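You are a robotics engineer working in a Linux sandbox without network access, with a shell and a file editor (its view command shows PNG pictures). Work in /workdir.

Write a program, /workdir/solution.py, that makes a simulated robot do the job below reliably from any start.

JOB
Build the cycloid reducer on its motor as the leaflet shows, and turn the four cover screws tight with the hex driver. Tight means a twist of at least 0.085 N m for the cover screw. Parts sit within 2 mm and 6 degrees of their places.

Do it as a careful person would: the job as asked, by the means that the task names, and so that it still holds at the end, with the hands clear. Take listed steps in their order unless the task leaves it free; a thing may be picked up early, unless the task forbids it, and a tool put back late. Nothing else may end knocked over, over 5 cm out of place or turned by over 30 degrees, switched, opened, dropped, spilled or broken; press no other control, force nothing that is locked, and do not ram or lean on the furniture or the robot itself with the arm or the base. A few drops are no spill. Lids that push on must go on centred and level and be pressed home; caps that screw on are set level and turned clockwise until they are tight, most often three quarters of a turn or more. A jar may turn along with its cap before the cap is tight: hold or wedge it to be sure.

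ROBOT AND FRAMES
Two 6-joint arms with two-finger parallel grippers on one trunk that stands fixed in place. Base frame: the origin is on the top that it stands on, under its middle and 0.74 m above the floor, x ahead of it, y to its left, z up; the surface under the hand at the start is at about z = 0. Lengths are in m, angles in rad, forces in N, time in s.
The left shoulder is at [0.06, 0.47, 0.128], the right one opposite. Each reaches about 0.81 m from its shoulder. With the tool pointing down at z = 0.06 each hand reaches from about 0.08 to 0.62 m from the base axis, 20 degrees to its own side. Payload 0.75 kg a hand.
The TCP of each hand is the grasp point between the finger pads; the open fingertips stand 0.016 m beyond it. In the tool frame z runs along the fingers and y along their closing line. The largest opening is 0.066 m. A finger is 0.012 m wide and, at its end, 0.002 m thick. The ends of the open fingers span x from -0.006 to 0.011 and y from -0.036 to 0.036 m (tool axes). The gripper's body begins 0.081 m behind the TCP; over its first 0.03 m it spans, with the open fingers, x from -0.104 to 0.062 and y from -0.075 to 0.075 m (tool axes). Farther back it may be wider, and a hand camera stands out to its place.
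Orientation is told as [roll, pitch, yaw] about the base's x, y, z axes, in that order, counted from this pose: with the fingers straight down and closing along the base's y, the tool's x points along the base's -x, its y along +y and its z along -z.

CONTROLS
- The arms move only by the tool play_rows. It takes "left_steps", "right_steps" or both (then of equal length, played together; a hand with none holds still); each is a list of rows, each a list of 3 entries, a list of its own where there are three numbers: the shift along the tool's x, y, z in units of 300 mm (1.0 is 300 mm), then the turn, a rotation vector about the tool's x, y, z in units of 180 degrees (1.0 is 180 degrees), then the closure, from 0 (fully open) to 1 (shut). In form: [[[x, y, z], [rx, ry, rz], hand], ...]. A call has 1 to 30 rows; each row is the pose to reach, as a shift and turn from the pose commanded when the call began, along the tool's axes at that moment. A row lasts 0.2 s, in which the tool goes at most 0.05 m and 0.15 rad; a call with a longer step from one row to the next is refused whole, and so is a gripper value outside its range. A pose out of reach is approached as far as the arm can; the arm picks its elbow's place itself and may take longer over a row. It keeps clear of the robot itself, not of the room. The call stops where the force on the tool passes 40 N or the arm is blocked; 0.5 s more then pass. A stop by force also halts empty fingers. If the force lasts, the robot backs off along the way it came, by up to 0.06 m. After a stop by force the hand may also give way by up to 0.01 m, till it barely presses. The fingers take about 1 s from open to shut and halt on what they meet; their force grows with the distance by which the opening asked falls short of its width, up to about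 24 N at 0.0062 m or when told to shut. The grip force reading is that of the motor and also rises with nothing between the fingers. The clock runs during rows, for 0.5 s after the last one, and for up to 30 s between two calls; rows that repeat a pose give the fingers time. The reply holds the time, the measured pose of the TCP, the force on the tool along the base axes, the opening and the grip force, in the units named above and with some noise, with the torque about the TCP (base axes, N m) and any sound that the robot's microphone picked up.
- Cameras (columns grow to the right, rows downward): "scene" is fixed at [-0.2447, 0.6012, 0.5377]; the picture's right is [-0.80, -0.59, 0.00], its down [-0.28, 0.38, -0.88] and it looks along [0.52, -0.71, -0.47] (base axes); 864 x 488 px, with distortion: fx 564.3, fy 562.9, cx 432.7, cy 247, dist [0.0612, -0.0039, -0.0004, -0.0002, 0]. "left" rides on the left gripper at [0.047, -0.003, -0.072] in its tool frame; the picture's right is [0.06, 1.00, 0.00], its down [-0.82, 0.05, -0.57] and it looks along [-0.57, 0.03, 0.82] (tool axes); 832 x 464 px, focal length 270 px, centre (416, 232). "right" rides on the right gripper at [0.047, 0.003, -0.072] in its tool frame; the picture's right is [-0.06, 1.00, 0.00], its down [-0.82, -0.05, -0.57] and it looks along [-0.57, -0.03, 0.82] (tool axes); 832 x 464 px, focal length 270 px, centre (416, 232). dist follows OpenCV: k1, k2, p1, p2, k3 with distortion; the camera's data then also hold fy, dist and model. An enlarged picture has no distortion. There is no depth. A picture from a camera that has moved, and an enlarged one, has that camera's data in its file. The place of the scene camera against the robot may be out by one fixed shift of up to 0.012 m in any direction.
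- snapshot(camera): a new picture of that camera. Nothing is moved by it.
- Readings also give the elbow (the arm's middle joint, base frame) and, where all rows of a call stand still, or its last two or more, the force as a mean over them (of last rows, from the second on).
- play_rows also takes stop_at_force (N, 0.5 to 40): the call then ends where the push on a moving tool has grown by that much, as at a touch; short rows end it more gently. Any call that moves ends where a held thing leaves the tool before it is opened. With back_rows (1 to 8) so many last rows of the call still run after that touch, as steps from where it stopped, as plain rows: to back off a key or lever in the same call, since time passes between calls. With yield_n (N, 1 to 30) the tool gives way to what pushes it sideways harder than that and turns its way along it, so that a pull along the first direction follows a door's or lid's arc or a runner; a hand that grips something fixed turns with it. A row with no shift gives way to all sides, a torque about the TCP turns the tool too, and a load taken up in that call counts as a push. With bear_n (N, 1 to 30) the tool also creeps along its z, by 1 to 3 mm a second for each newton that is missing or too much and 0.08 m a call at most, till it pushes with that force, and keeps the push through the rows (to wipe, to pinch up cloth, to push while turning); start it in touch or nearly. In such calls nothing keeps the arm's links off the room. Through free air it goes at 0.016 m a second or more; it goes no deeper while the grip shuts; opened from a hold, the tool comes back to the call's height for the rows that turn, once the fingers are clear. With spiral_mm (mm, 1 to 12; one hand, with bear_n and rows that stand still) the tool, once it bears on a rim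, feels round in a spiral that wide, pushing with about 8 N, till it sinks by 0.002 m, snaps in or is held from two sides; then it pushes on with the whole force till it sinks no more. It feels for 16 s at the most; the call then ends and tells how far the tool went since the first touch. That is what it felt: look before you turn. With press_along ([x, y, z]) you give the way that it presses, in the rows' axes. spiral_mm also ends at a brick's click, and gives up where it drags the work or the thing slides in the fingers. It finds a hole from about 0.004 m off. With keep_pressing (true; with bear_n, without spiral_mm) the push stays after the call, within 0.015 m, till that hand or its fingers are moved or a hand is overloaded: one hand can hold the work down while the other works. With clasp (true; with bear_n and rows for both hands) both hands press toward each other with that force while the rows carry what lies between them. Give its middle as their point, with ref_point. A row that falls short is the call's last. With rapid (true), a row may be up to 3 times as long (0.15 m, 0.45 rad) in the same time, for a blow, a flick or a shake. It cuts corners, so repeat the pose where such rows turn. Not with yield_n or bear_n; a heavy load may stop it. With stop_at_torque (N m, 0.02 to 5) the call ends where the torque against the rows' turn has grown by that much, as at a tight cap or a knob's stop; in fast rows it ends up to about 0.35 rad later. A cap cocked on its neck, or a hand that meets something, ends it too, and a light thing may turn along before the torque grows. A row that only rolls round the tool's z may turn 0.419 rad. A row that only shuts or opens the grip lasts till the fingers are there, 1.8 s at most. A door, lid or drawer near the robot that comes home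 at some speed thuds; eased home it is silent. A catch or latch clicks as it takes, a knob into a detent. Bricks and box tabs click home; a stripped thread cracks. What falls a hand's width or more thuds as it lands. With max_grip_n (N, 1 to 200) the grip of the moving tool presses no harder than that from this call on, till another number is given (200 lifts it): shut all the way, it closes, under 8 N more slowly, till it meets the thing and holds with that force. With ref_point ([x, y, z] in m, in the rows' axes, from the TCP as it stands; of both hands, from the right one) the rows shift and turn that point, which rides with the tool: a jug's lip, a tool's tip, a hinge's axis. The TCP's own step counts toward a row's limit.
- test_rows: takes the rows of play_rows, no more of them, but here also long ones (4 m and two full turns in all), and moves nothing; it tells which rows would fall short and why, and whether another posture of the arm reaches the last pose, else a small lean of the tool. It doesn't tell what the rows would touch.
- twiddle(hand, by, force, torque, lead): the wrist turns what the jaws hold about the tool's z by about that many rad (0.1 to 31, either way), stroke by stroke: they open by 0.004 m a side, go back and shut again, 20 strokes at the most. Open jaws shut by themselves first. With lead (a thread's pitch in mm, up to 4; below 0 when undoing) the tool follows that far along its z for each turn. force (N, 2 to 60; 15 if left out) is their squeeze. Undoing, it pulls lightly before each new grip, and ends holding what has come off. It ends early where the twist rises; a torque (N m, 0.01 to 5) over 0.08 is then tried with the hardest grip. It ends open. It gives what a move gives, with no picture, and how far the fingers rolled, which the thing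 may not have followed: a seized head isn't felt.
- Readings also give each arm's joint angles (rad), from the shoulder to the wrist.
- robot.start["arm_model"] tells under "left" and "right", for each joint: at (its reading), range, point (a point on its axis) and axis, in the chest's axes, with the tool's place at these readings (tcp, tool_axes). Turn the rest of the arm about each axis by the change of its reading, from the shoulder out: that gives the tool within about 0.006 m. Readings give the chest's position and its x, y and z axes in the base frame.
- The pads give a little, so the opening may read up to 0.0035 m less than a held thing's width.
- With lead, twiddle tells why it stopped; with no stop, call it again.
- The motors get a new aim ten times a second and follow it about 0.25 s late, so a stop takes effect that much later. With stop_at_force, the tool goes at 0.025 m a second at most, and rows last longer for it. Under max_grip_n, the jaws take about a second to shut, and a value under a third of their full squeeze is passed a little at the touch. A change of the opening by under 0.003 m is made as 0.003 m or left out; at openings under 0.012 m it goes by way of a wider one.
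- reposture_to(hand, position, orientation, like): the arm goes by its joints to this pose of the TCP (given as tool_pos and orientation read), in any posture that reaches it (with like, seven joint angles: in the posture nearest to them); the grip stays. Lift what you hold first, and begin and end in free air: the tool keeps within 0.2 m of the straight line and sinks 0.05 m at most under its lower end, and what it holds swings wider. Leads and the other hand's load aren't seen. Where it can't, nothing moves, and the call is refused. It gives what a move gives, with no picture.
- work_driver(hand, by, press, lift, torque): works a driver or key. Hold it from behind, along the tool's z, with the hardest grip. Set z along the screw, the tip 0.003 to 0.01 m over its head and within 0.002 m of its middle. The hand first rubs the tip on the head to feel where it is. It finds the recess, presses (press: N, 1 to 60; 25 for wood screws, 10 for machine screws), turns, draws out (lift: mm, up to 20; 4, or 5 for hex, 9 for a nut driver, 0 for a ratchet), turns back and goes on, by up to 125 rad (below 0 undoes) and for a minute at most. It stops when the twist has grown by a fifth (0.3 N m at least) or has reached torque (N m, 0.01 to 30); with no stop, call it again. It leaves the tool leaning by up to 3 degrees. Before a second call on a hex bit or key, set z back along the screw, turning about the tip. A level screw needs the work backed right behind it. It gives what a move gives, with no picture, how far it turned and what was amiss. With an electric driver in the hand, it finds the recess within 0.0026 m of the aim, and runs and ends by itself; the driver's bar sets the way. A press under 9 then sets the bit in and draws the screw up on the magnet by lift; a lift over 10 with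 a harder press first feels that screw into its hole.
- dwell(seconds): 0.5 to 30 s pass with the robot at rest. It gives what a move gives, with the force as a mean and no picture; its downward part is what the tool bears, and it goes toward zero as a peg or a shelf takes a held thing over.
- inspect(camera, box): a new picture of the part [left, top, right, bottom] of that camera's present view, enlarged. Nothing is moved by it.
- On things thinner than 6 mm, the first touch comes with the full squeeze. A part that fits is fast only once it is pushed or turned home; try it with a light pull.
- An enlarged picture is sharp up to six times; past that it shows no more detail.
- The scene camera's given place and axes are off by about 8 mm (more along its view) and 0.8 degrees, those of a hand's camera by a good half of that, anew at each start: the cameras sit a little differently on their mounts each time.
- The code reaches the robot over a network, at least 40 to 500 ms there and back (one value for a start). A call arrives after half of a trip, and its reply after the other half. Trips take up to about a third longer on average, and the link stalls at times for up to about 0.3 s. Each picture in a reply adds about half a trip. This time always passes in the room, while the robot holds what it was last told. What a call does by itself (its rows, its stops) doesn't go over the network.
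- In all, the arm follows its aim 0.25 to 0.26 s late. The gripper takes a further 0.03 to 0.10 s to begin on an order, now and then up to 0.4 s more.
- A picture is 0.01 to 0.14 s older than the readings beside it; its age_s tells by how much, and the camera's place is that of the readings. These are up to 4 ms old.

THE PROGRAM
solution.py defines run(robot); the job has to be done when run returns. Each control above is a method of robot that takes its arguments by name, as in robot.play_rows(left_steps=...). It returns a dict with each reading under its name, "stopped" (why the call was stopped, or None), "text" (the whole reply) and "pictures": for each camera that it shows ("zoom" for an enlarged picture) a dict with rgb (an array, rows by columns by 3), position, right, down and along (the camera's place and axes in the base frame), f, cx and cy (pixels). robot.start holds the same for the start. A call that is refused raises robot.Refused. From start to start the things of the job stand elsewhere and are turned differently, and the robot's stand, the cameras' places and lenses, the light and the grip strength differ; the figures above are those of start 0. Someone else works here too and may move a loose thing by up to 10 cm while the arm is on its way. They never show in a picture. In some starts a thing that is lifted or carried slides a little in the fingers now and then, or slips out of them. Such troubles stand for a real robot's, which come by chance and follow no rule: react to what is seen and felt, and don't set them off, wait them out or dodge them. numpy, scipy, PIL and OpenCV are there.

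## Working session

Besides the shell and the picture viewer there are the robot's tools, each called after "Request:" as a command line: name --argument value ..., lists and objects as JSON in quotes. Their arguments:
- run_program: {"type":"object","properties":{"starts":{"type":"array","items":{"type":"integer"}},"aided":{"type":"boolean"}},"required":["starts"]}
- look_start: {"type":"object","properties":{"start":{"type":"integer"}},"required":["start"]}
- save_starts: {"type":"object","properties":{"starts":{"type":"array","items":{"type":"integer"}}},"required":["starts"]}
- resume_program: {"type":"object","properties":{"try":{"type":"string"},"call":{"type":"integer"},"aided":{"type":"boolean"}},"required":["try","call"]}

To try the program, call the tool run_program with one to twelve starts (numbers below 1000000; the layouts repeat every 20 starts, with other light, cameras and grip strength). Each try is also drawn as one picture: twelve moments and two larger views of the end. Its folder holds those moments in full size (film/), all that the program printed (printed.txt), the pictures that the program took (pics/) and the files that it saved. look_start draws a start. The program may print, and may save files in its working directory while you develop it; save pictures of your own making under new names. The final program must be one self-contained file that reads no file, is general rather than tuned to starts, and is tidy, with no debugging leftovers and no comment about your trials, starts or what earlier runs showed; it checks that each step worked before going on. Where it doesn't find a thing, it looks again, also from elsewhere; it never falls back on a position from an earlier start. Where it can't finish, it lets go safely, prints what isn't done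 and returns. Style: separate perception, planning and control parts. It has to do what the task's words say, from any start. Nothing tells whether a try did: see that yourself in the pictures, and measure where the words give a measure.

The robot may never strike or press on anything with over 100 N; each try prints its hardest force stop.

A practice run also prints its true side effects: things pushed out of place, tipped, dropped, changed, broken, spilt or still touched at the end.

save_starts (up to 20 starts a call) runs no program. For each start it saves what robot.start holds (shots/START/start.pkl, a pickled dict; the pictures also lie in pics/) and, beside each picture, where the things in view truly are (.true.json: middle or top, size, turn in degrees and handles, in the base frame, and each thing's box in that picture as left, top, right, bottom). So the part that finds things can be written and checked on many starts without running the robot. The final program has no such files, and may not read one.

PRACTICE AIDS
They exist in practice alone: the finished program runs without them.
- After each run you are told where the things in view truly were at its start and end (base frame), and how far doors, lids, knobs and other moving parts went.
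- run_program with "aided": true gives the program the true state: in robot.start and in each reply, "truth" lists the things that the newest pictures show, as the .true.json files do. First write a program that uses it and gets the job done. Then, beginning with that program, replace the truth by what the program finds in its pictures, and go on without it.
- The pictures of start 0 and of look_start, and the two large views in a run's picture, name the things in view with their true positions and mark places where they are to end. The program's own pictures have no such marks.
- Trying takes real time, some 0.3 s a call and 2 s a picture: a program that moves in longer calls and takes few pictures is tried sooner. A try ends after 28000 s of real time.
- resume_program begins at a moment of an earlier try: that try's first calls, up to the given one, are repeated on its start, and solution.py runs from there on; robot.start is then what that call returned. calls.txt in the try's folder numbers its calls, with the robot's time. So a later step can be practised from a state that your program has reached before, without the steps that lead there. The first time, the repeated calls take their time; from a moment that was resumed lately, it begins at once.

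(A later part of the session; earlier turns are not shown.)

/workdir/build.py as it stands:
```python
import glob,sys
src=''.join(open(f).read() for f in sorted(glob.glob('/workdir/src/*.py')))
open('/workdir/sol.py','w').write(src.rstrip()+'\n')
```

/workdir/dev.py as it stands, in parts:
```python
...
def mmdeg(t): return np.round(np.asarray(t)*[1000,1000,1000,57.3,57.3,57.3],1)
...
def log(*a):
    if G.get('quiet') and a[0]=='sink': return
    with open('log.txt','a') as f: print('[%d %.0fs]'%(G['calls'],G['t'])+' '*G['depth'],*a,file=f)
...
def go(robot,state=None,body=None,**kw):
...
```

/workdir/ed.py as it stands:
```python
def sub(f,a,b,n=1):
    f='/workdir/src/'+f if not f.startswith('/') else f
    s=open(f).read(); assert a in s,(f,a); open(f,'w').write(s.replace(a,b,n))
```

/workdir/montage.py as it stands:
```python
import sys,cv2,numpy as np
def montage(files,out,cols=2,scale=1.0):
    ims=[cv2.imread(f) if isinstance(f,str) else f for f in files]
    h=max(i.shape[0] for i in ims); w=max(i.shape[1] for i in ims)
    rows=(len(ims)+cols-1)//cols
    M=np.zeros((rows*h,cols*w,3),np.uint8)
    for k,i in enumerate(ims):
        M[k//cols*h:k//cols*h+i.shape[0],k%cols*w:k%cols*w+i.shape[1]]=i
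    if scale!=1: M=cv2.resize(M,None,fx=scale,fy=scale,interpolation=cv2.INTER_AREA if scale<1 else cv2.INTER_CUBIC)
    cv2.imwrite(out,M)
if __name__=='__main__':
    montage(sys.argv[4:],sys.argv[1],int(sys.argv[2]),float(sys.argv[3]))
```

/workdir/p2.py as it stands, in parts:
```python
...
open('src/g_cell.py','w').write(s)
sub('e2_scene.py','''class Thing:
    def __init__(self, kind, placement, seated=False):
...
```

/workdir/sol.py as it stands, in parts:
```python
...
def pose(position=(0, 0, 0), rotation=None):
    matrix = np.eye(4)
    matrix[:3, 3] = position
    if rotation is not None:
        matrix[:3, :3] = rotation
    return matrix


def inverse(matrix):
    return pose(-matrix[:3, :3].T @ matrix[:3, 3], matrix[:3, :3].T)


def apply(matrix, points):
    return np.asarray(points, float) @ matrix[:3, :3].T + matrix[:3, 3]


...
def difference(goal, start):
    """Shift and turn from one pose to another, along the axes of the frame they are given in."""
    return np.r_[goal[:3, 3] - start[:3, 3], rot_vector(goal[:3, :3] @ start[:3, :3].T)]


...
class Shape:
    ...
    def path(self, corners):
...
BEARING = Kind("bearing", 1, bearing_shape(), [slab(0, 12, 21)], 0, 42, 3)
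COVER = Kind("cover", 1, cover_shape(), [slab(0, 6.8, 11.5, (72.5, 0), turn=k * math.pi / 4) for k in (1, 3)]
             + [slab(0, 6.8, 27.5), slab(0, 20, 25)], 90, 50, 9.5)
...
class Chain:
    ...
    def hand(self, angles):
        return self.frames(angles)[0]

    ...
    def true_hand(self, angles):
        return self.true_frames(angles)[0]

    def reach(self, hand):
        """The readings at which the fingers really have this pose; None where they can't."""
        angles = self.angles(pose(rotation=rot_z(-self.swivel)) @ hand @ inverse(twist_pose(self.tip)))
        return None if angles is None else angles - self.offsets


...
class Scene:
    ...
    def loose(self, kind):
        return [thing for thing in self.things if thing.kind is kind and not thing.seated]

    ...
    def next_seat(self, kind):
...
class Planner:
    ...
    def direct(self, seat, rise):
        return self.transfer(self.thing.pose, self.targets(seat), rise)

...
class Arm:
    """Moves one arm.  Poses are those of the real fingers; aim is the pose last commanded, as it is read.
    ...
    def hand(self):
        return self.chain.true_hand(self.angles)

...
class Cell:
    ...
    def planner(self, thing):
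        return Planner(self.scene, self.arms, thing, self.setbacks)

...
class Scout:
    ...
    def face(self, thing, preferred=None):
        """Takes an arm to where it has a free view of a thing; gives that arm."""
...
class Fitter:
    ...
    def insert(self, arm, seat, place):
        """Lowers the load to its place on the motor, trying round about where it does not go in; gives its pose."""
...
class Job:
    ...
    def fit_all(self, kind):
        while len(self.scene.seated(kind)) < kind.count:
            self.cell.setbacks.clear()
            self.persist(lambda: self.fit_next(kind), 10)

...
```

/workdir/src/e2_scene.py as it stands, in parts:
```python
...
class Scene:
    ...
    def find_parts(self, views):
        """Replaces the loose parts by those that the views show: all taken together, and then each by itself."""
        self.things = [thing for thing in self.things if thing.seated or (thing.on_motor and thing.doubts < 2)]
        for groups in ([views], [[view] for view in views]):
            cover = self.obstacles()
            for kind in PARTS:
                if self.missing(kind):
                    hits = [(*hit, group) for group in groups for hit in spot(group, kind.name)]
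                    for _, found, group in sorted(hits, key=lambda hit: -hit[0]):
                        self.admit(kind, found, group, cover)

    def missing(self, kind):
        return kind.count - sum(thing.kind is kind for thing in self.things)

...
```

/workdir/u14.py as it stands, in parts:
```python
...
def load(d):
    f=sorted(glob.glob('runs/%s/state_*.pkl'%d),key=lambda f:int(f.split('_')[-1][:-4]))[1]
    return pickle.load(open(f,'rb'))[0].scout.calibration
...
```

```bash
cd /workdir && grep -n "trim\|TEXT\|TROUBLE\|take [lr]\|insert" runs/073_start140/log.txt | cut -c1-170 | sed -n '1,200p' | awk '/trim/{sub(/.*trim/,"trim"); printf "%s ", $0; next} {printf "\n%s ", $0}' | cut -c1-200 | head -70
```

```text
24:[70 122s]  take right roller at [208. -43.   8.] lean 0 cost 0.0 trim [0.1 0.6 0.5] 
29:[84 145s]  insert right lean 0 trim [-0.4 -0.3  0.1] 
37:[104 170s]  take right roller at [184.  10.   8.] lean 0 cost 0.0 trim [ 0.  -0.6 -0.2] 
42:[118 190s]  insert right lean 0 trim [-0.7 -0.2  0.4] 
50:[138 214s]  take right roller at [234.  79.   8.] lean 12 cost 0.2 trim [-0.8 -0.7 -0.5] 
55:[152 233s]  insert right lean 12 trim [ 0.2 -0.6  1. ] 
63:[172 259s]  take left roller at [387.  73.   8.] lean 12 cost 0.2 trim [-0.2  0.9 -0.3] 
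68:[186 282s]  insert left lean 12 trim [-1.1 -0.  -1.2] 
76:[208 309s]  take left roller at [253. 138.   8.] lean 12 cost 0.2 trim [0.1 0.5 0.1] 
81:[222 328s]  insert left lean 12 trim [0.6 0.5 0.2] 
89:[242 350s]  take left roller at [326. 237.   8.] lean 12 cost 0.2 trim [-0.4 -0.  -1. ] 
94:[256 370s]  insert left lean 12 trim [ 0.7 -0.4  1.3] 
104:[279 405s] TROUBLE Trouble('no way to bring the roller to its seat') 
108:[310 453s] TROUBLE Trouble('the roller is not where it was seen') 
112:[339 494s]  take left roller at [405.  21.   8.] lean 24 cost 0.3 trim [ 0.1 -0.2 -0.8] 
117:[353 513s]  insert left lean 24 trim [ 0.3 -0.5  0.4] 
127:[372 543s]  take right cam at [ 299. -212.    9.] lean 0 cost 0.0 trim [ 0.7 -0.4  0. ] 
132:[386 563s]  insert right lean 0 trim [-0.5 -0.2  0.5] 
140:[408 588s]  take right disc at [ 33. 133.   9.] lean 12 cost 0.2 trim [-0.7 -1.1 -0.5] 
145:[421 607s]  insert right lean 12 trim [-0.3 -0.3  0.1] 
155:[448 645s]  take left flange at [354. 168.  25.] lean 24 cost 0.3 trim [ 0.6  0.2 -0.3] 
160:[465 672s]  insert left lean 24 trim [ 0.1 -0.2  2. ] trim [ 0.8 -1.   1.9] 
176:[502 724s]  take right bearing at [ 395. -219.    6.] lean 0 cost 0.0 trim [ 0.4 -0.4  0.2] 
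181:[516 744s]  insert right lean 0 trim [-0.4 -0.1  0. ] trim [-1.   0.3  0.2] 
197:[555 799s]  take right cover at [ 409. -464.   10.] lean 0 cost 0.0 trim [ -7.5 -13.  -10.2] 
202:[569 823s]  insert right lean 6 trim [ -4.5  -5.9 -33.6] 
212:[592 858s]  take right screw at [ 151. -161.    5.] lean 32 cost 0.0 trim [ -8.5 -15.1 -19.7] 
217:[606 885s]  insert right lean 51 trim [ -4.8  -6.9 -32.2] trim [ -6.4  -8.3 -35.3] 
231:[638 925s]  take right screw at [ 209. -170.    5.] lean 32 cost 0.0 trim [ -8.7 -15.1 -22.2] 
236:[652 952s]  insert right lean 52 trim [ -6.   -7.6 -40.8] trim [ -6.7  -9.  -42.8] trim [ -7.4  -9.2 -43.6] 
255:[697 1007s]  take right screw at [ 209. -102.    5.] lean 32 cost 0.0 trim [ -9.1 -14.8 -26.8] 
260:[711 1038s]  insert right lean 51 trim [ -5.8  -9.  -36.3] trim [ -6.9  -8.9 -37.2] trim [ -7.8 -10.2 -38.6] trim [ -8.4 -10.4 -38.7] trim [ -7.9 -10.  -39.5] 
289:[782 1115s]  take right screw at [153. -58.   5.] lean 0 cost 0.0 trim [ -9.7 -15.1 -29.5] trim [ -9.8 -15.7 -27.3] 
298:[808 1165s]  take right screw at [112. -61.   5.] lean 32 cost 0.0 trim [-10.1 -15.1 -27.7] 
303:[822 1194s]  insert right lean 48 trim [ -5.6  -8.1 -29.1] trim [ -6.8  -9.5 -30.9] 
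317:[854 1233s]  take right driver at [ 288. -304.   67.] lean 15 cost 0.0 trim [ -5.1  -5.9 -17.4] 
334:[904 1302s] TROUBLE Trouble("a screw's head is not to be seen") 
339:[908 1305s] TROUBLE Trouble("a screw's head is not to be seen") 
344:[912 1308s] TROUBLE Trouble("a screw's head is not to be seen") 
349:[916 1310s] TROUBLE Trouble("a screw's head is not to be seen") 
362:[937 1341s] TROUBLE Trouble("a screw's head is not to be seen") 
371:[960 1375s] TROUBLE Trouble('the driver does not go down in its stand') 
379:[983 1406s] TROUBLE Trouble('the driver does not go down in its stand') 
387:[1007 1438s] TROUBLE Trouble('the driver does not go down in its stand') 
395:[1030 1468s] TROUBLE Trouble('the driver does not go down in its stand') 
```

```bash
cd /workdir && sed -n 186,200p runs/073_start140/log.txt | cut -c1-200; sed -n 548,562p runs/073_start140/calls.txt | cut -c1-260; ls runs/073_start140 | tr '\n' ' '
```

```text
[526 758s]  circle -> [-0.1  0.2 22.8  0.  -0.  -0.1] F[0.7, 1.0, 2.8] (0.002, 5)
[530 762s]  081_placed_bearing 0.83/442 [ 0.1  0.  22.8  0.  -0.  -0. ] true-err [ 1.4  1.9 -0.3] tilt 0 0.2s
[530 762s]  press_home 
[533 766s]   082_assembly 0.51/2941 [-0.3 -0.1 -0.1  0.2 -0.2 -0.2]  0.3s
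[536 771s]   sink -> [-0.4  0.1 -1.7 -0.1  0.3  0. ] trim [-1.   0.3  0.2]
[539 774s]   lower -> [ 0.2  1.2 22.2  0.3 -0.3 -0.1] F[2.0, 2.1, 13.6]
[549 787s]   push -> [-0.3 -0.2 -0.1 -0.2 -0.  -0. ] F[-0.3, -0.5, 5.3]
[550 789s]  press_home -> right
[551 789s]  083_placed_bearing 0.69/442 [-0.2 -0.4 -0.8  0.4 -1.  -0. ] true-err [ 1.2  1.4 -0.9] tilt 0 0.9s
[551 789s] fit ===== cover 0
[555 799s]  084_fallen_cover 0.99/539 [ 0.9 -0.5 -0.7 -0.1 -0.1  2.5] true-err [ 3.8  1.8 -0.7] yaw 0.5 tilt 0 0.1s
[555 799s]  take right cover at [ 409. -464.   10.] lean 0 cost 0.0
[558 804s]   085_resting_cover 0.95/399 [-0.2  0.3 -0.9  0.1  0.1  0. ] true-err [ 3.6  2.1 -0.7] yaw 0.5 tilt 0 0.1s
[561 810s]   sink -> [ 1.8  2.2  0.4  0.4 -0.4  0.2] trim [ -7.5 -13.  -10.2]
[566 816s]   lower -> [ 1.3  1.8  0.7  0.2 -0.2 -0.3] F[-0.1, 0.3, 3.1]
548 785.6 s play_rows
549 786.9 s play_rows
550 789.2 s play_rows
551 789.3 s inspect
552 795.9 s play_rows
553 797.2 s play_rows
554 799.4 s play_rows
555 799.5 s inspect
556 800.6 s play_rows
557 803.6 s play_rows
558 803.7 s inspect
559 806.5 s play_rows
560 808.7 s play_rows
561 809.9 s play_rows
562 811.2 s play_rows
calls.txt film film.png fits log.txt pics printed.txt solution.py state_0.pkl state_101.pkl state_135.pkl state_169.pkl state_204.pkl state_239.pkl state_275.pkl state_369.pkl state_405.pkl state_438.pkl state_444.pkl state_498.pkl state_551.pkl state_589.pkl state_635.pkl state_68.pkl state_693.pkl state_779.pkl state_851.pkl state_937.pkl 
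```

```bash
cd /workdir && cat > u52.py <<'E'
from dev import *
import json
job,_=pickle.load(open('runs/073_start140/state_551.pkl','rb'));S=job.scene;A=job.cell.arms[1]
t=S.loose(COVER)[0];seat=S.next_seat(COVER)
class R:
    def play_rows(s,**kw):
        k=[k for k in kw if k.endswith('steps')][0];r=np.array([[*a,*b] for a,b,c in kw[k]]);print(k,len(r),np.round(r[-1],3).tolist(),'max',np.round(np.abs(r).max(0),2).tolist());return dict(stopped=None,text='')
Arm.note=lambda s,r:r
for a in job.cell.arms: a.robot=R()
om=Arm.move
def mv(s,P,*a,**k):
    for q in P[::2]+[P[-1]]: print(np.round(s.chain.hand(q)[:3,3]*1000),np.round(q,2).tolist())
    return om(s,P,*a,**k)
Arm.move=mv
plan=job.cell.planner(t).direct(S.fixtures['motor']@seat.pose,seat.rise)
job.scout.face(t,plan.arm)
print('expected cam',apply(A.chain.hand(A.sought),A.given_mount[:3,3])+A.lens_shift)
j=json.load(open('runs/073_start140/pics/555_zoom.json'));print(j['position'],j['along'],(A.chain.hand(A.sought)@A.given_mount)[:3,2].round(3).tolist())
E
python3 u52.py 2>&1 | sed 's/  */ /g'; python3 -c "
import numpy as np;np.set_printoptions(precision=4)"
```

```text
[318. -74. 184.] [0.99, 0.32, 1.29, 0.01, 1.42, -1.89]
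[ 343. -102. 181.] [0.91, 0.29, 1.34, 0.01, 1.4, -1.74]
[ 365. -132. 177.] [0.83, 0.27, 1.39, 0.01, 1.39, -1.59]
[ 384. -164. 174.] [0.75, 0.24, 1.43, 0.01, 1.38, -1.44]
[ 400. -196. 170.] [0.67, 0.22, 1.48, 0.01, 1.36, -1.28]
[ 412. -229. 167.] [0.59, 0.19, 1.53, 0.01, 1.35, -1.13]
[ 422. -263. 163.] [0.52, 0.17, 1.58, 0.01, 1.33, -0.98]
[ 428. -296. 159.] [0.44, 0.14, 1.62, 0.01, 1.32, -0.83]
[ 431. -329. 155.] [0.36, 0.12, 1.67, 0.01, 1.31, -0.68]
[ 430. -362. 150.] [0.28, 0.09, 1.72, 0.01, 1.29, -0.53]
[ 427. -394. 146.] [0.2, 0.07, 1.77, 0.01, 1.28, -0.37]
[ 421. -424. 141.] [0.12, 0.04, 1.81, 0.01, 1.27, -0.22]
[ 413. -453. 137.] [0.04, 0.02, 1.86, 0.01, 1.25, -0.07]
[ 408. -467. 134.] [0.0, 0.01, 1.88, 0.01, 1.25, 0.0]
[ 408. -467. 134.] [0.0, 0.01, 1.88, 0.01, 1.25, 0.0]
right_steps 24 [0.639, 1.087, -0.004, 0.007, 0.02, 0.849] max [0.64, 1.09, 0.11, 0.02, 0.02, 0.85]
right_steps 3 [0.053, -0.085, 0.015, 0.001, 0.003, 0.073] max [0.05, 0.09, 0.01, 0.0, 0.0, 0.07]
right_steps 1 [0.0, 0.0, 0.0, 0.0, 0.0, 0.0] max [0.0, 0.0, 0.0, 0.0, 0.0, 0.0]
expected cam [ 0.4 -0.5 0.2]
Traceback (most recent call last):
 File "/workdir/u52.py", line 18, in <module>
 j=json.load(open('runs/073_start140/pics/555_zoom.json'));print(j['position'],j['along'],(A.chain.hand(A.sought)@A.given_mount)[:3,2].round(3).tolist())
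 ~~~~^^^^^^^^^^^^^^^^^^^^^^^^^^^^^^^^^^^^^^^^
FileNotFoundError: [Errno 2] No such file or directory: 'runs/073_start140/pics/555_zoom.json'
```

```bash
cd /workdir && ls runs/073_start140/pics | grep json | sed 's/_.*//' | sort -n | awk '$1>525&&$1<575' | tr '\n' ' '; cat >> u52.py <<'E'
E
sed -i "s/^print('expected cam'.*//; s/^j=json.load.*//" u52.py; cat >> u52.py <<'E'
np.set_printoptions(precision=2)
for n in(552,556,559):
    j=json.load(open('runs/073_start140/pics/%d_zoom.json'%n));C=pose(j['position'],np.array([j['right'],j['down'],j['along']]).T)
    print(n,C[:3,3]*1000,j['along'])
import glob
for f in ['083_placed_bearing','084_fallen_cover','085_resting_cover']:
    name,a,kw,P,tr=pickle.load(open('runs/073_start140/fits/%s.pkl'%f,'rb'));H=a[0].camera@inverse(A.mount);print(f,H[:3,3]*1000,A.chain.reach(H), mmdeg(difference(H,A.chain.true_hand(A.sought))))
E
python3 u52.py | tail -6
```

```text
528 529 546 550 553 565 566 [ 413. -453.  137.] [0.04, 0.02, 1.86, 0.01, 1.25, -0.07]
[ 408. -467.  134.] [0.0, 0.01, 1.88, 0.01, 1.25, 0.0]
[ 408. -467.  134.] [0.0, 0.01, 1.88, 0.01, 1.25, 0.0]
right_steps 24 [0.639, 1.087, -0.004, 0.007, 0.02, 0.849] max [0.64, 1.09, 0.11, 0.02, 0.02, 0.85]
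right_steps 3 [0.053, -0.085, 0.015, 0.001, 0.003, 0.073] max [0.05, 0.09, 0.01, 0.0, 0.0, 0.07]
right_steps 1 [0.0, 0.0, 0.0, 0.0, 0.0, 0.0] max [0.0, 0.0, 0.0, 0.0, 0.0, 0.0]Traceback (most recent call last):
  File "/workdir/u52.py", line 21, in <module>
    j=json.load(open('runs/073_start140/pics/%d_zoom.json'%n));C=pose(j['position'],np.array([j['right'],j['down'],j['along']]).T)
                ~~~~^^^^^^^^^^^^^^^^^^^^^^^^^^^^^^^^^^^^^^^^^
FileNotFoundError: [Errno 2] No such file or directory: 'runs/073_start140/pics/552_zoom.json'
```

```bash
cd /workdir && sed -i 's/^for n in(552,556,559):/for n in():/' u52.py; python3 u52.py | tail -3
```

```text
083_placed_bearing [320.6  -72.93 183.39] [ 0.99  0.32  1.29  0.01  1.42 -1.89] [-91.1 392.5  49.4  -3.8  -7.4 165. ]
084_fallen_cover [ 414.67 -459.71  145.62] [-0.03 -0.03  1.88  0.1   1.23 -0.04] [ 2.9  5.7 11.6  4.6 -2.8 -0.7]
085_resting_cover [ 416.95 -449.92   73.13] [ 0.    0.07  2.02  0.1   0.98 -1.13] [  5.2  15.5 -60.9   2.4  -5.   62.3]
```

```bash
cd /workdir && cat > u53.py <<'E'
from dev import *
import glob
np.set_printoptions(precision=2)
for f in sorted(glob.glob(sys.argv[1]+'/state_*.pkl'),key=lambda f:int(f.split('_')[-1][:-4])):
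    job,_=pickle.load(open(f,'rb'))
    print(f.split('_')[-1][:-4],*[(A.side[0],mmdeg(difference(A.chain.hand(A.angles),A.chain.hand(A.sought))).tolist(),A.aim_known) for A in job.cell.arms])
E
python3 u53.py runs/073_start140 | tail -12; grep -c . runs/073_start140/printed.txt; grep -h TEXT runs/0[5-7]*/log.txt | sed 's/.*TEXT//' | sed 's/[-0-9.]\+/N/g' | sort | uniq -c | sort -rn | head -12 | cut -c1-300
```

```text
369 ('l', [0.0, 0.7, -0.8, 0.1, -0.1, 0.1], True) ('r', [-1.4, -1.0, 0.2, -0.2, -0.0, -0.4], True)
405 ('l', [0.2, 0.4, 0.1, 0.4, 0.1, 0.0], True) ('r', [0.5, 0.4, 1.3, 0.0, -0.2, 0.0], True)
438 ('l', [0.2, 0.4, 0.1, 0.4, 0.1, 0.0], True) ('r', [0.5, -0.4, 0.3, 0.1, 0.0, -0.3], True)
444 ('l', [0.2, 0.4, 0.1, 0.4, 0.1, 0.0], True) ('r', [0.6, 0.4, 1.4, 0.1, 0.1, -0.3], True)
498 ('l', [0.0, 0.0, 1.8, -0.2, -0.2, -0.1], True) ('r', [0.0, -0.5, -0.1, -0.1, 0.3, -0.5], True)
551 ('l', [-0.9, 0.6, 0.0, 0.1, 0.1, -0.2], True) ('r', [3.3, 4.6, 38.0, 4.2, -3.0, -0.1], True)
589 ('l', [-0.9, 0.6, 0.0, 0.1, 0.1, -0.2], True) ('r', [-0.4, -0.3, 4.7, 0.4, -0.2, 0.1], True)
635 ('l', [-0.9, 0.6, 0.0, 0.1, 0.1, -0.2], True) ('r', [-3.0, -1.7, 0.7, -0.2, 0.3, -0.1], True)
693 ('l', [-0.9, 0.6, 0.0, 0.1, 0.1, -0.2], True) ('r', [-3.0, -2.6, -0.1, -0.2, 0.1, 0.2], True)
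779 ('l', [-0.9, 0.6, 0.0, 0.1, 0.1, -0.2], True) ('r', [-1.5, -2.7, -0.5, -0.1, -0.0, 0.1], True)
851 ('l', [-0.9, 0.6, 0.0, 0.1, 0.1, -0.2], True) ('r', [0.6, -3.5, 1.5, 0.1, -0.2, -0.4], True)
937 ('l', [-0.9, 0.6, 0.0, 0.1, 0.1, -0.2], True) ('r', [0.8, -2.4, 43.4, 4.5, -2.6, -0.3], True)
13
     15  play_rows stopped in row N (right hand): the torque grew by the amount asked; the commanded pose is now the measured one
     12  play_rows stopped in row N (right hand): the force on the tool passed its limit at N N (the readings are from after the stop); the commanded pose is now the measured one
      8  play_rows stopped in row N (left hand): the force on the tool passed its limit at N N (the readings are from after the stop); the commanded pose is now the measured one
      3  snapshot taken
      1  play_rows heard: thud
```

```bash
cd /workdir && grep -h "push ->" runs/07*/log.txt runs/06*/log.txt | cut -c1-100 | sed 's/  */ /g' | head -24; python3 - <<'E'
from ed import sub
sub('e2_scene.py','''                if self.missing(kind):
                    hits''','''                if self.missing(kind) and (len(groups) == 1 or not self.loose(kind)):
                    hits''')
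sub('e2_scene.py','all taken together, and then each by itself.','taken together, or if need be one by one.')
E
python3 build.py
cat > solution.py <<'E'
import sys; sys.path.insert(0,'/workdir'); import dev
from dev import *
def body(job):
    old=Arm.push
    def push(s,*a):
        on=Arm.note
        def note(s,r):
            on(s,r);log('FULL',mmdeg(difference(s.reading,s.aim)),r['stopped'],[k for k in r if not k.startswith(('left','right','chest'))],' | '.join(l for l in r['text'].split('\n') if not l.startswith(('left_','chest','right_j','right_e','right_o','right_g'))));return r
        Arm.note=note
        old(s,*a);Arm.note=on
    Arm.push=push
    job.fit_all(BEARING);A=job.cell.active;log(mmdeg(difference(A.chain.hand(A.angles),A.chain.hand(A.sought))))
def run(robot): dev.go(robot,'/workdir/runs/073_start140/state_498.pkl',body,max_trouble=2,max_real=3000)
E
```

```text
[195 332s] push -> [ 0.6 -0.5 -0.4 0.1 -0.1 -0.1] F[2.5, -6.2, 2.9]
[549 787s] push -> [-0.3 -0.2 -0.1 -0.2 -0. -0. ] F[-0.3, -0.5, 5.3]
[509 779s] push -> [-0. 0.4 0.1 -0.1 -0. 0.1] F[-0.2, 0.5, 0.0]
[497 729s] push -> [-0.1 1. -0.1 -0.1 -0.2 0.1] F[4.1, -8.5, 4.6]
[480 791s] push -> [-0.5 -0. 0.3 0.1 -0.3 0.3] F[3.5, 6.8, 4.7]
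[500 673s] push -> [-1.2 -0.2 -0.4 0.1 -0.2 0.2] F[-3.1, -5.8, -1.4]
[510 945s] push -> [ 0.3 -0.6 -0.3 -0.3 -0.2 0. ] F[-0.1, -0.9, 1.8]
[485 945s] push -> [ 0.6 0.2 -0.8 -0. 0.1 0.5] F[6.4, -9.0, 6.0]
[530 892s] push -> [ 0.1 -0.6 -1.4 -0.3 0.1 -0.5] F[2.9, 5.8, 34.9]
[662 1202s] push -> [-1.8 0.9 -3. -0.3 0.1 0.1] F[5.2, 12.7, 35.2]
[479 839s] push -> [ 0.8 -1.1 -4.3 -0.1 0.5 -0.9] F[0.5, 0.8, 29.9]
[611 944s] push -> [-0.8 -1.8 -3. -0.7 0.2 0.3] F[-1.9, -2.6, 30.2]
[635 973s] push -> [-0. 0.9 -0.2 -0.1 0. 0.2] F[3.6, 6.2, 4.3]
[479 870s] push -> [-3. -0.3 -2.4 -0.2 0.2 0.5] F[2.5, 5.1, 31.0]
[463 802s] push -> [ 0.7 -3.7 -1. -0.3 0. -0.5] F[2.4, 1.9, 38.3]
[489 834s] push -> [ 0.3 -0.6 0.3 0.1 -0.2 -0.1] F[6.0, 7.1, 5.1]
[481 712s] push -> [ 1.4 -0.2 -2.2 0.4 0.2 -0.1] F[-2.7, -5.9, 26.5]
[677 1198s] push -> [-2.8 -1.7 -2.2 -0.8 0.2 0.5] F[-3.8, -8.1, 32.1]
[520 755s] push -> [-1.4 -0. -1.7 0.2 -0.1 -0.3] F[3.0, -6.6, 34.0]
[541 781s] push -> [-0. -0.5 0.2 -0.1 -0.1 -0.1] F[3.4, 7.1, 5.1]
[162 298s] push -> [ 0.2 1.1 -0.4 0.3 0.3 0. ] F[-0.5, -0.4, 0.4]
[163 294s] push -> [-1. 0.1 -0.1 -0.1 -0.1 -0.3] F[-5.2, 9.0, -2.6]
[151 235s] push -> [ 0.3 0.2 0.9 0.4 0. -0.1] F[-2.3, -3.6, -0.6]
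[162 245s] push -> [ 0.2 -0.5 -0.4 -0.3 -0.1 0.1] F[4.1, 7.1, 4.3]
```

Request:
resume_program --try "073_start140" --call 498 --aided true

```text
start 140: the program ran to its end; ended at 791 s after 55 calls; force stops 1, the hardest at 40 N; side effects: none; picture: runs/074_start140/film.png
truly, at the start (base frame, m): ring roller middle [0.183, 0.009, 0.008], turned -119.0 degrees; ring roller middle [0.405, 0.018, 0.008], turned -40.0 degrees; ring roller middle [0.388, 0.07, 0.008], turned -125.0 degrees; ring roller middle [0.328, 0.235, 0.008], turned -75.0 degrees; ring roller middle [0.254, 0.136, 0.008], turned -164.0 degrees; ring roller middle [0.234, 0.077, 0.008], turned -177.0 degrees; ring roller middle [0.207, -0.044, 0.008], turned 114.0 degrees; eccentric cam middle [0.296, -0.213, 0.009], turned -127.0 degrees; cycloid disc middle [0.033, 0.133, 0.009], turned 170.0 degrees; output flange middle [0.355, 0.166, 0.025], turned -78.0 degrees; output bearing middle [0.393, -0.221, 0.006], turned 142.0 degrees; reducer cover middle [0.405, -0.466, 0.01], turned 152.0 degrees; cover screw middle [0.208, -0.103, 0.004], turned 89.0 degrees; cover screw middle [0.207, -0.171, 0.004], turned -77.0 degrees; cover screw middle [0.149, -0.162, 0.004], turned -70.0 degrees; cover screw middle [0.152, -0.059, 0.004], turned -171.0 degrees
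truly, at the end (base frame, m): ring roller middle [0.354, -0.107, 0.068], turned -148.0 degrees; ring roller middle [0.286, -0.107, 0.068], turned -40.0 degrees; ring roller middle [0.339, -0.04, 0.068], turned -138.0 degrees; ring roller middle [0.277, -0.07, 0.068], turned -130.0 degrees; ring roller middle [0.301, -0.04, 0.068], turned -146.0 degrees; ring roller middle [0.363, -0.07, 0.068], turned 153.0 degrees; ring roller middle [0.32, -0.124, 0.068], turned 99.0 degrees; cycloid disc middle [0.32, -0.082, 0.069], turned 148.0 degrees; output flange middle [0.32, -0.08, 0.086], turned -151.0 degrees; output bearing middle [0.32, -0.08, 0.088], turned 156.0 degrees; reducer cover middle [0.405, -0.466, 0.01], turned 152.0 degrees; cover screw middle [0.208, -0.103, 0.004], turned 89.0 degrees; cover screw middle [0.207, -0.171, 0.004], turned -77.0 degrees; cover screw middle [0.149, -0.162, 0.004], turned -70.0 degrees; cover screw middle [0.152, -0.059, 0.004], turned -171.0 degrees; stubby hex driver middle [0.285, -0.305, 0.067], turned -90.0 degrees
calls 553 sim 790 real 169 troubles 0
```

```bash
cd /workdir; grep -A14 "lower -> " runs/074_start140/log.txt | tail -16 | cut -c1-520
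```

```text
[536 771s]   sink -> [-0.1 -0.  -0.   0.1 -0.1 -0. ] trim [-1.2 -0.1 -0.7]
[539 775s]   lower -> [ 0.2  1.6 22.6  0.5 -0.1 -0. ] F[0.7, 1.2, 11.2]
[540 776s]    FULL [ 0.9  0.7  1.7 -0.   0.3 -0.1] None ['stopped', 'text', 'time', 'truth', 'pictures'] time: 775.8 | right_tool_pos: [0.3152, -0.0785, 0.134] | right_force: [-0.8, -0.5, 7.3] | right_torque: [0.26, -0.08, 0.01] | right joints allow a turn about the tool's z of: [5.411, -0.524]
[541 777s]    FULL [ 0.9  0.8 -0.1  0.4  0.1 -0.1] None ['stopped', 'text', 'time', 'truth', 'pictures'] time: 776.6 | right_tool_pos: [0.3149, -0.079, 0.1321] | right_force: [1.5, 3.7, 14.5] | right_torque: [-0.21, 0.01, 0.0] | right joints allow a turn about the tool's z of: [5.411, -0.524]
[542 778s]    FULL [ 2.2  2.8  4.3  1.2 -0.5 -0.1] None ['stopped', 'text', 'time', 'truth', 'pictures'] time: 777.6 | right_tool_pos: [0.3148, -0.0791, 0.1283] | right_force: [2.1, 4.2, 16.3] | right_torque: [-0.15, 0.09, 0.03] | right joints allow a turn about the tool's z of: [5.411, -0.524]
[543 779s]    FULL [ 3.   3.6  5.   1.3 -0.7 -0.1] None ['stopped', 'text', 'time', 'truth', 'pictures'] time: 779.0 | right_tool_pos: [0.3149, -0.0793, 0.1226] | right_force: [1.1, 2.4, 14.0] | right_torque: [0.05, 0.03, 0.01] | right joints allow a turn about the tool's z of: [5.411, -0.524]
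[544 781s]    FULL [ 2.9  3.7  4.6  1.5 -0.8 -0.1] None ['stopped', 'text', 'time', 'truth', 'pictures'] time: 780.9 | right_tool_pos: [0.3148, -0.0793, 0.1171] | right_force: [1.8, 3.8, 16.1] | right_torque: [-0.11, 0.05, 0.01] | right joints allow a turn about the tool's z of: [5.411, -0.524]
[545 783s]    FULL [ 3.   4.1  4.9  1.5 -0.8 -0.1] None ['stopped', 'text', 'time', 'truth', 'pictures'] time: 782.7 | right_tool_pos: [0.3148, -0.0791, 0.1116] | right_force: [3.7, 5.7, 16.2] | right_torque: [-0.16, 0.07, 0.02] | right joints allow a turn about the tool's z of: [5.411, -0.524]
[546 784s]    FULL [ 2.9  4.   9.7  1.5 -0.8 -0. ] None ['stopped', 'text', 'time', 'truth', 'pictures'] time: 783.9 | right_tool_pos: [0.3146, -0.0793, 0.111] | right_force: [3.5, 6.0, 20.8] | right_torque: [-0.28, 0.1, 0.02] | right joints allow a turn about the tool's z of: [5.411, -0.524]
[547 785s]    FULL [ 2.9  4.1 12.4  1.6 -0.9 -0. ] None ['stopped', 'text', 'time', 'truth', 'pictures'] time: 784.7 | right_tool_pos: [0.3146, -0.0793, 0.111] | right_force: [2.5, 4.9, 21.1] | right_torque: [-0.37, 0.08, -0.02] | right joints allow a turn about the tool's z of: [5.411, -0.524]
[548 786s]    FULL [ 2.9  4.3 12.1  1.6 -1.  -0. ] None ['stopped', 'text', 'time', 'truth', 'pictures'] time: 785.5 | right_tool_pos: [0.3145, -0.0793, 0.1109] | right_force: [1.6, 3.1, 22.0] | right_torque: [-0.28, -0.06, 0.0] | right joints allow a turn about the tool's z of: [5.411, -0.524]
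[549 786s]    FULL [ 4.   5.9 17.7  2.3 -1.5  0.1] None ['stopped', 'text', 'time', 'truth', 'pictures'] time: 786.4 | right_tool_pos: [0.3145, -0.0793, 0.1108] | right_force: [-1.4, -1.0, 26.5] | right_torque: [-0.13, -0.32, -0.02] | right joints allow a turn about the tool's z of: [5.411, -0.524]
[550 787s]    FULL [ 5.   7.5 23.3  3.  -1.9  0.1] None ['stopped', 'text', 'time', 'truth', 'pictures'] time: 787.2 | right_tool_pos: [0.3145, -0.0793, 0.1108] | right_force: [3.8, 4.8, 33.6] | right_torque: [-0.54, 0.03, 0.01] | right joints allow a turn about the tool's z of: [5.411, -0.524]
[551 788s]    TEXT play_rows stopped in row 1 (right hand): the force on the tool passed its limit at 40 N (the readings are from after the stop); the commanded pose is now the measured one
[551 788s]    FULL [ 6.1  9.1 29.2  3.7 -2.5  0.1] stopped in row 1 (right hand): the force on the tool passed its limit at 40 N (the readings are from after the stop); the commanded pose is now the measured one ['stopped', 'text', 'time', 'stops so far', 'stopped in row 1 (right hand)', 'truth', 'pictures'] time: 788.2 | right_tool_pos: [0.3145, -0.0794, 0.1111] | right_force: [-1.0, -0.8, 2.3] | right_torque: [0.11, -0.08, -0.05] | right joints allow a turn about the tool's z of: [5.411, -0.524] | stops so far: 1
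[551 788s]   push -> [-0.5  0.7 -0.3  0.1 -0.2  0.2] F[-1.0, -0.8, 2.3]
```

```bash
cd /workdir && awk '/tighten ===== 3/{f=1} f' runs/073_start156/log.txt | cut -c1-190 | head -50; python3 u53.py runs/073_start156 | tail -4
```

```text
596 ('l', [0.8, -0.7, -0.7, 0.2, 0.1, -0.1], True) ('r', [-0.8, 0.7, -1.2, 0.0, 0.2, -0.0], True)
632 ('l', [0.4, -2.0, 0.4, -0.3, 0.1, -0.0], True) ('r', [0.8, -0.6, 0.4, 0.1, 0.2, 0.1], True)
726 ('l', [0.4, 0.1, 0.0, -0.0, 0.1, -0.0], True) ('r', [-1.3, -0.2, -0.4, -0.1, 0.1, 0.3], True)
1190 ('l', [2.3, -0.4, -0.7, -0.0, 0.2, -0.1], True) ('r', [-0.1, 1.6, -2.8, -0.3, 0.3, -0.1], True)
```

```bash
cd /workdir && grep -B7 -A6 "TEXT\|TROUBLE" runs/073_start146/log.txt | cut -c1-230 | head -50; sed -n 98,111p runs/073_start140/log.txt | cut -c1-200
```

```text
[454 752s]  circle -> [-0.5 -0.3 26.4 -0.4  0.3  0.2] F[-1.8, -2.7, -4.0] (0.002, 5)
[455 757s]  circle -> [-0.5  0.1 24.3 -0.4  0.2  0.1] F[3.2, 6.9, 7.6] (0.003, 7)
[459 761s]  079_placed_bearing 0.83/442 [ 0.1 -0.1 23.8 -0.2  0.1  0. ] true-err [-0.2 -3.3 -1.4] tilt 1 0.2s
[459 761s]  press_home 
[462 765s]   080_assembly 0.64/3075 [ 0.  -0.3 -0.3  0.   0.1  0.1]  0.3s
[465 770s]   sink -> [ 0.2 -0.  -0.7 -0.1 -0.1  0. ] trim [-0.2 -0.2  0.6]
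[468 775s]   lower -> [ 0.1  0.4 23.7  0.6 -0.3  0.1] F[0.4, 0.5, 8.1]
[480 791s]    TEXT play_rows stopped in row 1 (right hand): the force on the tool passed its limit at 41 N (the readings are from after the stop); the commanded pose is now the measured one
[480 791s]   push -> [-0.5 -0.   0.3  0.1 -0.3  0.3] F[3.5, 6.8, 4.7]
[481 793s]  press_home -> right
[482 793s]  081_placed_bearing 0.64/442 [-0.3 -0.  -0.8  0.4 -1.1 -0. ] true-err [ 0.4 -3.2 -0.9] tilt 0 0.9s
[482 793s] fit ===== cover 0
[487 804s]  082_fallen_cover 0.99/540 [-0.6 -1.1 -0.9  0.1 -0.1 -0.1] true-err [-1.8 -1.8 -0.9] yaw -0.1 tilt 0 0.1s
[487 804s]  take right cover at [ 253. -461.   10.] lean 0 cost 0.0
--
[534 877s]   lower -> [-0.4 -0.6 -0.5  0.1 -0.3  0. ] F[0.9, 0.7, 4.4]
[536 880s]  take -> w 8.7
[537 885s]  insert right lean 55
[538 885s]   089_held_screw 0.71/254 [-0.3  0.7 -0.9  1.1 -0.4  0. ] true-err [ 0.2 -2.8  0.5] tilt 2 0.3s
[539 885s]   090_assembly 0.71/718 [-0.1 -0.  -0.1 -0.7 -0.  -0. ]  0.3s
[540 885s]   091_hole 0.61/70 [0.5 0.4 0.  0.  0.  0. ]  0.0s
[543 891s]   sink -> [ 0.4  0.3  0.9  0.  -0.2 -0.1] trim [ 0.2 -0.6  0.1]
[549 898s]    TEXT play_rows stopped in row 2 (right hand): the force on the tool passed its limit at 40 N (the readings are from after the stop); the commanded pose is now the measured one
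[549 898s] TROUBLE Stopped('stopped in row 2 (right hand): the force on the tool passed its limit at 40 N (the readings are from after the stop); the commanded pose is now the measured one')
[550 900s] set_down [205.4 109.4   2.9]
[556 914s]  sink -> [-0.3 -0.  -1.3 -0.2  0.1 -0. ] trim [-0.7  0.5 -0.2]
[559 918s]  lower -> [-1.2  0.8 -0.3  0.4 -0.2  0.2] F[-0.3, 0.7, 4.8]
[589 959s] find_parts -> {'screw': 4}
[589 959s] fit ===== screw 0
[591 964s]  092_fallen_screw 0.97/189 [ 0.4  2.4 -0.5  0.  -0.   1.1] true-err [ 2.3 -1.1  0. ] tilt 81 0.1s
--
[1477 2521s]  draw_out -> tip [ 0.8  0.7 14.6] F[-5.7, -13.6, -5.5]
[1478 2521s]  244_held_driver 0.79/558 [ 0.   0.1 -0.   0.1 -0.   0.1]  0.1s
[1480 2525s]   245_held_driver 0.75/554 [-0.1  0.1 -2.   0.2  0.3 -0.2]  0.1s
[1481 2525s]   246_assembly 0.64/680 [ 0.1  0.3 -0.2 -0.   0.3  0.2]  0.3s
[1482 2525s]   247_seated_screw 0.90/193 [-0.1 -0.   0.1 -0.3 -0.8  0. ] true-err [ 0.5 -2.6 -0.2] tilt 0 0.1s
[1482 2525s]  sight -> left 0.1 T [0.099]
[1487 2536s]  peck yaw 377 ([-2]) aim [0.2 0.4] poised [1.  0.1] tip [ 0.1 -0.2 -3.4] in left 0.1 T [0.099] held [-0.7  2.1 -3.3  1.6  0.5 -0.2] Q0.03 hy 166
[1488 2537s]   TEXT play_rows stopped in row 3 (right hand): the torque grew by the amount asked; the commanded pose is now the measured one
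[1489 2538s]  turn -> 307 tip [ 0.4  0.3 -3.5] STOP yaw 385 turned -8 
[1489 2538s]  draw_out 
[1494 2555s] TROUBLE Trouble('the bit sticks in a screw')
[1495 2557s] tighten ===== 3 left
[1497 2559s]   248_held_driver 0.74/549 [-0.1  0.1  0.2  0.6  0.5  0.1]  0.1s
[1498 2559s]   249_assembly 0.65/679 [ 0.   0.3 -0.3 -0.   0.2  0.2]  0.3s
[1499 2559s]   250_seated_screw 0.80/193 [-0.   0.   0.  -0.5 -0.6  0. ] true-err [ 0.5 -2.5 -0.4] tilt 0 0.1s
[1499 2559s]  sight -> left 0.0 T [0.099]
[1504 2569s]  peck yaw 390 ([0]) aim [0. 0.] poised [ 2.1 -0.3] tip [-0.4 -0.5  0.4] OUT left 0.0 T [0.099] held [-0.1  2.9 -3.   2.2  0.  -0.1] Q0.07 hy 178
--
[1517 2592s]  draw_out -> tip [ 0.4 -1.6 14.6] F[-5.7, -14.4, -7.4]
[269 384s]   lower -> [ 0.2 -0.7  4.6 -0.5 -0.3 -0.2] F[-0.1, -1.1, 6.9]
[270 388s]   circle -> [ 0.  -0.4 -0.5  0.3  0.2 -0.3] F[4.4, -13.1, 3.2] (0.0025, 5)
[271 390s]   lower -> [ 0.1 -0.8 -0.6 -0.  -0.  -0.3] F[1.7, -5.0, 4.4]
[275 393s]  048_placed_roller 0.86/297 [ 0.2  0.3 -0.2 -0.  -0.1  0. ] true-err [ 1.3  1.7 -0.2] tilt 0 0.1s
[275 393s] fit ===== roller 6
[279 405s]  049_fallen_roller 0.74/288 [  2.   -0.8  -0.2  68.5  69.2 -69.1] true-err [ -42.7 -154.4  -56.2] tilt 0 0.1s
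[279 405s] TROUBLE Trouble('no way to bring the roller to its seat')
[306 438s] find_parts -> {'roller': 1, 'cam': 1, 'disc': 1, 'flange': 1, 'bearing': 1, 'cover': 1, 'screw': 4}
[306 438s] fit ===== roller 6
[310 453s]  050_fallen_roller 0.31/233 [  2.1  -2.   -1.7 -69.2  69.   69.5] true-err [ -42.6 -157.8  -57.7] tilt 0 0.2s
[310 453s] TROUBLE Trouble('the roller is not where it was seen')
[337 487s] find_parts -> {'roller': 1, 'cam': 1, 'disc': 1, 'flange': 1, 'bearing': 1, 'cover': 1, 'screw': 4}
[337 487s] fit ===== roller 6
[339 494s]  051_fallen_roller 0.91/298 [-0.  -0.6 -0.9 -0.  -0.1  0. ] true-err [-0.1  2.6 -0.9] tilt 0 0.1s
```

```bash
cd /workdir && grep -n "=====\|TROUBLE\|take [lr]\|stow\|TEXT\|STOP\|sight" runs/073_start156/log.txt | cut -c1-170 | tail -32; tail -32 runs/073_start156/log.txt | cut -c1-170; python3 montage.py v/a.png 2 0.8 runs/073_start140/fits/049*.jpg runs/073_start140/fits/050*.jpg runs/073_start146/fits/089*.jpg runs/073_start146/fits/091*.jpg
```

```text
187:[493 964s]  take right cover at [ 349. -290.   12.] lean 24 cost 0.3
198:[525 1023s] fit ===== screw 0
200:[528 1030s]  take right screw at [ 367. -182.    6.] lean 32 cost 0.0
212:[560 1087s] fit ===== screw 1
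214:[564 1097s]  take right screw at [ 419. -155.    6.] lean 32 cost 0.0
226:[596 1158s] fit ===== screw 2
228:[601 1174s]  take left screw at [228. 105.   5.] lean 38 cost 0.5
240:[632 1229s] fit ===== screw 3
242:[635 1238s]  take left screw at [473. 172.   5.] lean 0 cost 0.0
251:[661 1288s]  take right screw at [212.   9.   5.] lean 32 cost 0.0
253:[665 1301s] TROUBLE Trouble('the screw is not under the fingers')
255:[692 1348s] fit ===== screw 3
257:[694 1353s]  take left screw at [204.  88.   5.] lean 26 cost 0.3
269:[726 1407s] tighten ===== 4 left
271:[730 1420s]  take left driver at [ 314. -159.   67.] lean 39 cost 0.0
275:[746 1454s] TROUBLE Trouble('the fingers met something above the driver')
276:[747 1456s] tighten ===== 4 left
278:[750 1465s]  take left driver at [ 314. -159.   67.] lean 39 cost 0.0
282:[770 1506s] TROUBLE Trouble('the fingers met something above the driver')
283:[771 1508s] tighten ===== 4 left
285:[774 1518s]  take left driver at [ 314. -159.   67.] lean 39 cost 0.0
289:[792 1554s] TROUBLE Trouble('the fingers met something above the driver')
290:[793 1556s] tighten ===== 4 left
292:[796 1566s]  take right driver at [ 314. -159.   67.] lean 30 cost 0.0
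301:[830 1626s]  sight -> left 6.3 T []
311:[852 1675s] TROUBLE Trouble("a pose is beyond the right arm's reach")
312:[853 1679s] tighten ===== 4 left
313:[853 1679s]  stow 
321:[881 1731s]  take right driver at [ 315. -159.   67.] lean 29 cost 0.0
330:[914 1789s]  sight -> left 6.0 T []
438:[1189 2390s] TROUBLE Trouble("a pose is beyond the right arm's reach")
439:[1190 2394s] stow 
[1121 2250s]  168_held_driver 0.69/647 [ 0.  -0.   0.1  0.2 -0.   0. ]  0.1s
[1125 2258s]  peck yaw 146 ([]) aim [0.4 0. ] poised [-0.6  1.2] tip [ 0.7 -1.3 -0.1] OUT left 1.8 T [] held [ 1.8 -1.2 -4.2 -1.3 -1.5 -0. ] Q0.04 hy 174
[1127 2261s]  169_held_driver 0.72/646 [-0.  -0.   0.  -0.1 -0.   0.1]  0.1s
[1131 2269s]  peck yaw 142 ([]) aim [0.4 0. ] poised [ 0.6 -0.2] tip [ 0.7  0.1 -3.6] in left 1.8 T [] held [ 1.7 -1.1 -4.2 -1.2 -1.5  0.1] Q0.00 hy 170
[1132 2273s]  turn -> 81 tip [ 2.   0.3 -3.9]  0.08
[1134 2277s]  170_held_driver 0.68/647 [ 0.  -0.3  0.1 -0.4  0.  -0.2]  0.1s
[1138 2286s]  peck yaw 146 ([]) aim [0.4 0. ] poised [-0.3  0.3] tip [ 0.5 -0.1 -3.7] in left 1.6 T [] held [ 1.4 -0.4 -4.  -0.8 -1.3 -0.1] Q0.11 hy 173
[1143 2296s]  turn -> 81 tip [ 1.3  0.3 -4. ]  0.04 0.02 0.01 0.08 0.11
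[1145 2300s]  171_held_driver 0.68/650 [ 0.  -0.2  0.1 -0.4 -0.  -0.1]  0.1s
[1149 2309s]  peck yaw 146 ([]) aim [0.4 0. ] poised [-0.5  0.2] tip [ 0.5 -0.4 -3.6] in left 1.4 T [] held [ 1.   0.2 -3.9 -0.4 -1.1 -0.2] Q0.07 hy 174
[1154 2319s]  turn -> 81 tip [ 1.6  0.3 -3.8]  0.08 0.06 0.06 0.09 0.13
[1156 2323s]  172_held_driver 0.74/651 [-0.   0.1  0.1 -0.2  0.2  0. ]  0.1s
[1160 2332s]  peck yaw 146 ([]) aim [0.4 0. ] poised [0.4 1.8] tip [ 0.3 -0.3 -3.6] in left 1.3 T [] held [ 1.2  0.4 -3.9 -0.2 -1.2 -0.2] Q0.08 hy 174
[1165 2341s]  turn -> 81 tip [ 0.7  0.  -3.8]  0.05 0.01 0.09 0.08 0.11
[1167 2346s]  173_held_driver 0.70/648 [ 0.   0.   0.1  0.4 -0.1  0. ]  0.1s
[1171 2354s]  peck yaw 146 ([]) aim [0.4 0. ] poised [0.5 0.9] tip [ 0.2 -0.1 -3.5] in left 1.1 T [] held [ 1.3 -0.1 -3.8 -0.7 -1.3 -0.1] Q0.12 hy 174
[1176 2364s]  turn -> 81 tip [ 1.2  0.2 -3.8]  0.07 0.00 0.08 0.09 0.12
[1178 2368s]  174_held_driver 0.69/649 [ 0.  -0.   0.1 -0.2  0.  -0.1]  0.1s
[1182 2377s]  peck yaw 146 ([]) aim [0.4 0. ] poised [-1.5  0.3] tip [ 0.4 -0.2 -3.7] in left 0.9 T [] held [ 1.2  0.1 -3.6 -0.5 -1.2 -0.2] Q0.09 hy 174
[1187 2386s]  turn -> 81 tip [ 0.8 -0.1 -3.7]  0.02 0.04 0.05 0.08 0.12
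[1189 2390s]  175_held_driver 0.63/625 [ 0.1 -2.5 -0.6  2.6  0.2  0.2]  0.1s
[1189 2390s] TROUBLE Trouble("a pose is beyond the right arm's reach")
[1190 2394s] stow 
[1193 2401s]  176_held_driver 0.62/625 [ 0.4 -0.7 -1.2  0.1  0.1  0.2] true-err [-22.4  -0.8   4.1] tilt 2 0.1s
[1194 2401s]  177_hole 1.00/70 [-0.5  0.2  0.  -0.  -0.  -0. ]  0.0s
[1194 2401s]  enter_stand seen-rest [-0.5  0.2  0. ]
[1201 2414s]   178_held_driver 0.57/618 [-1.   1.1  0.7 -1.  -0.1 -0.6] true-err [-23.3   1.3   6.7] tilt 2 0.1s
[1201 2414s]   179_held_driver 0.74/634 [ 1.2 -2.7 -5.1  0.   0.7 -0.4] true-err [-21.1  -2.6   1. ] tilt 2 0.5s
[1207 2425s]   180_held_driver 0.71/636 [-0.   0.   0.   0.  -0.  -0.2] true-err [-21.2  -2.5   0.9] tilt 1 0.1s
[1211 2434s]  enter_stand -> shift [0.2 0.  0. ] tip [ 0.3 -0.3 -4.4] hy 29
[1223 2454s]  lower -> [ 0.4 -0.6  0.  -0.1 -0.  -0.4] F[2.0, 2.9, 3.2]
[1227 2459s]  181_resting_driver 0.46/671 [-1.   1.  -0.6  0.6 -0.1  0.6] true-err [-21.5  -2.3   0.3] tilt 0 0.1s
```

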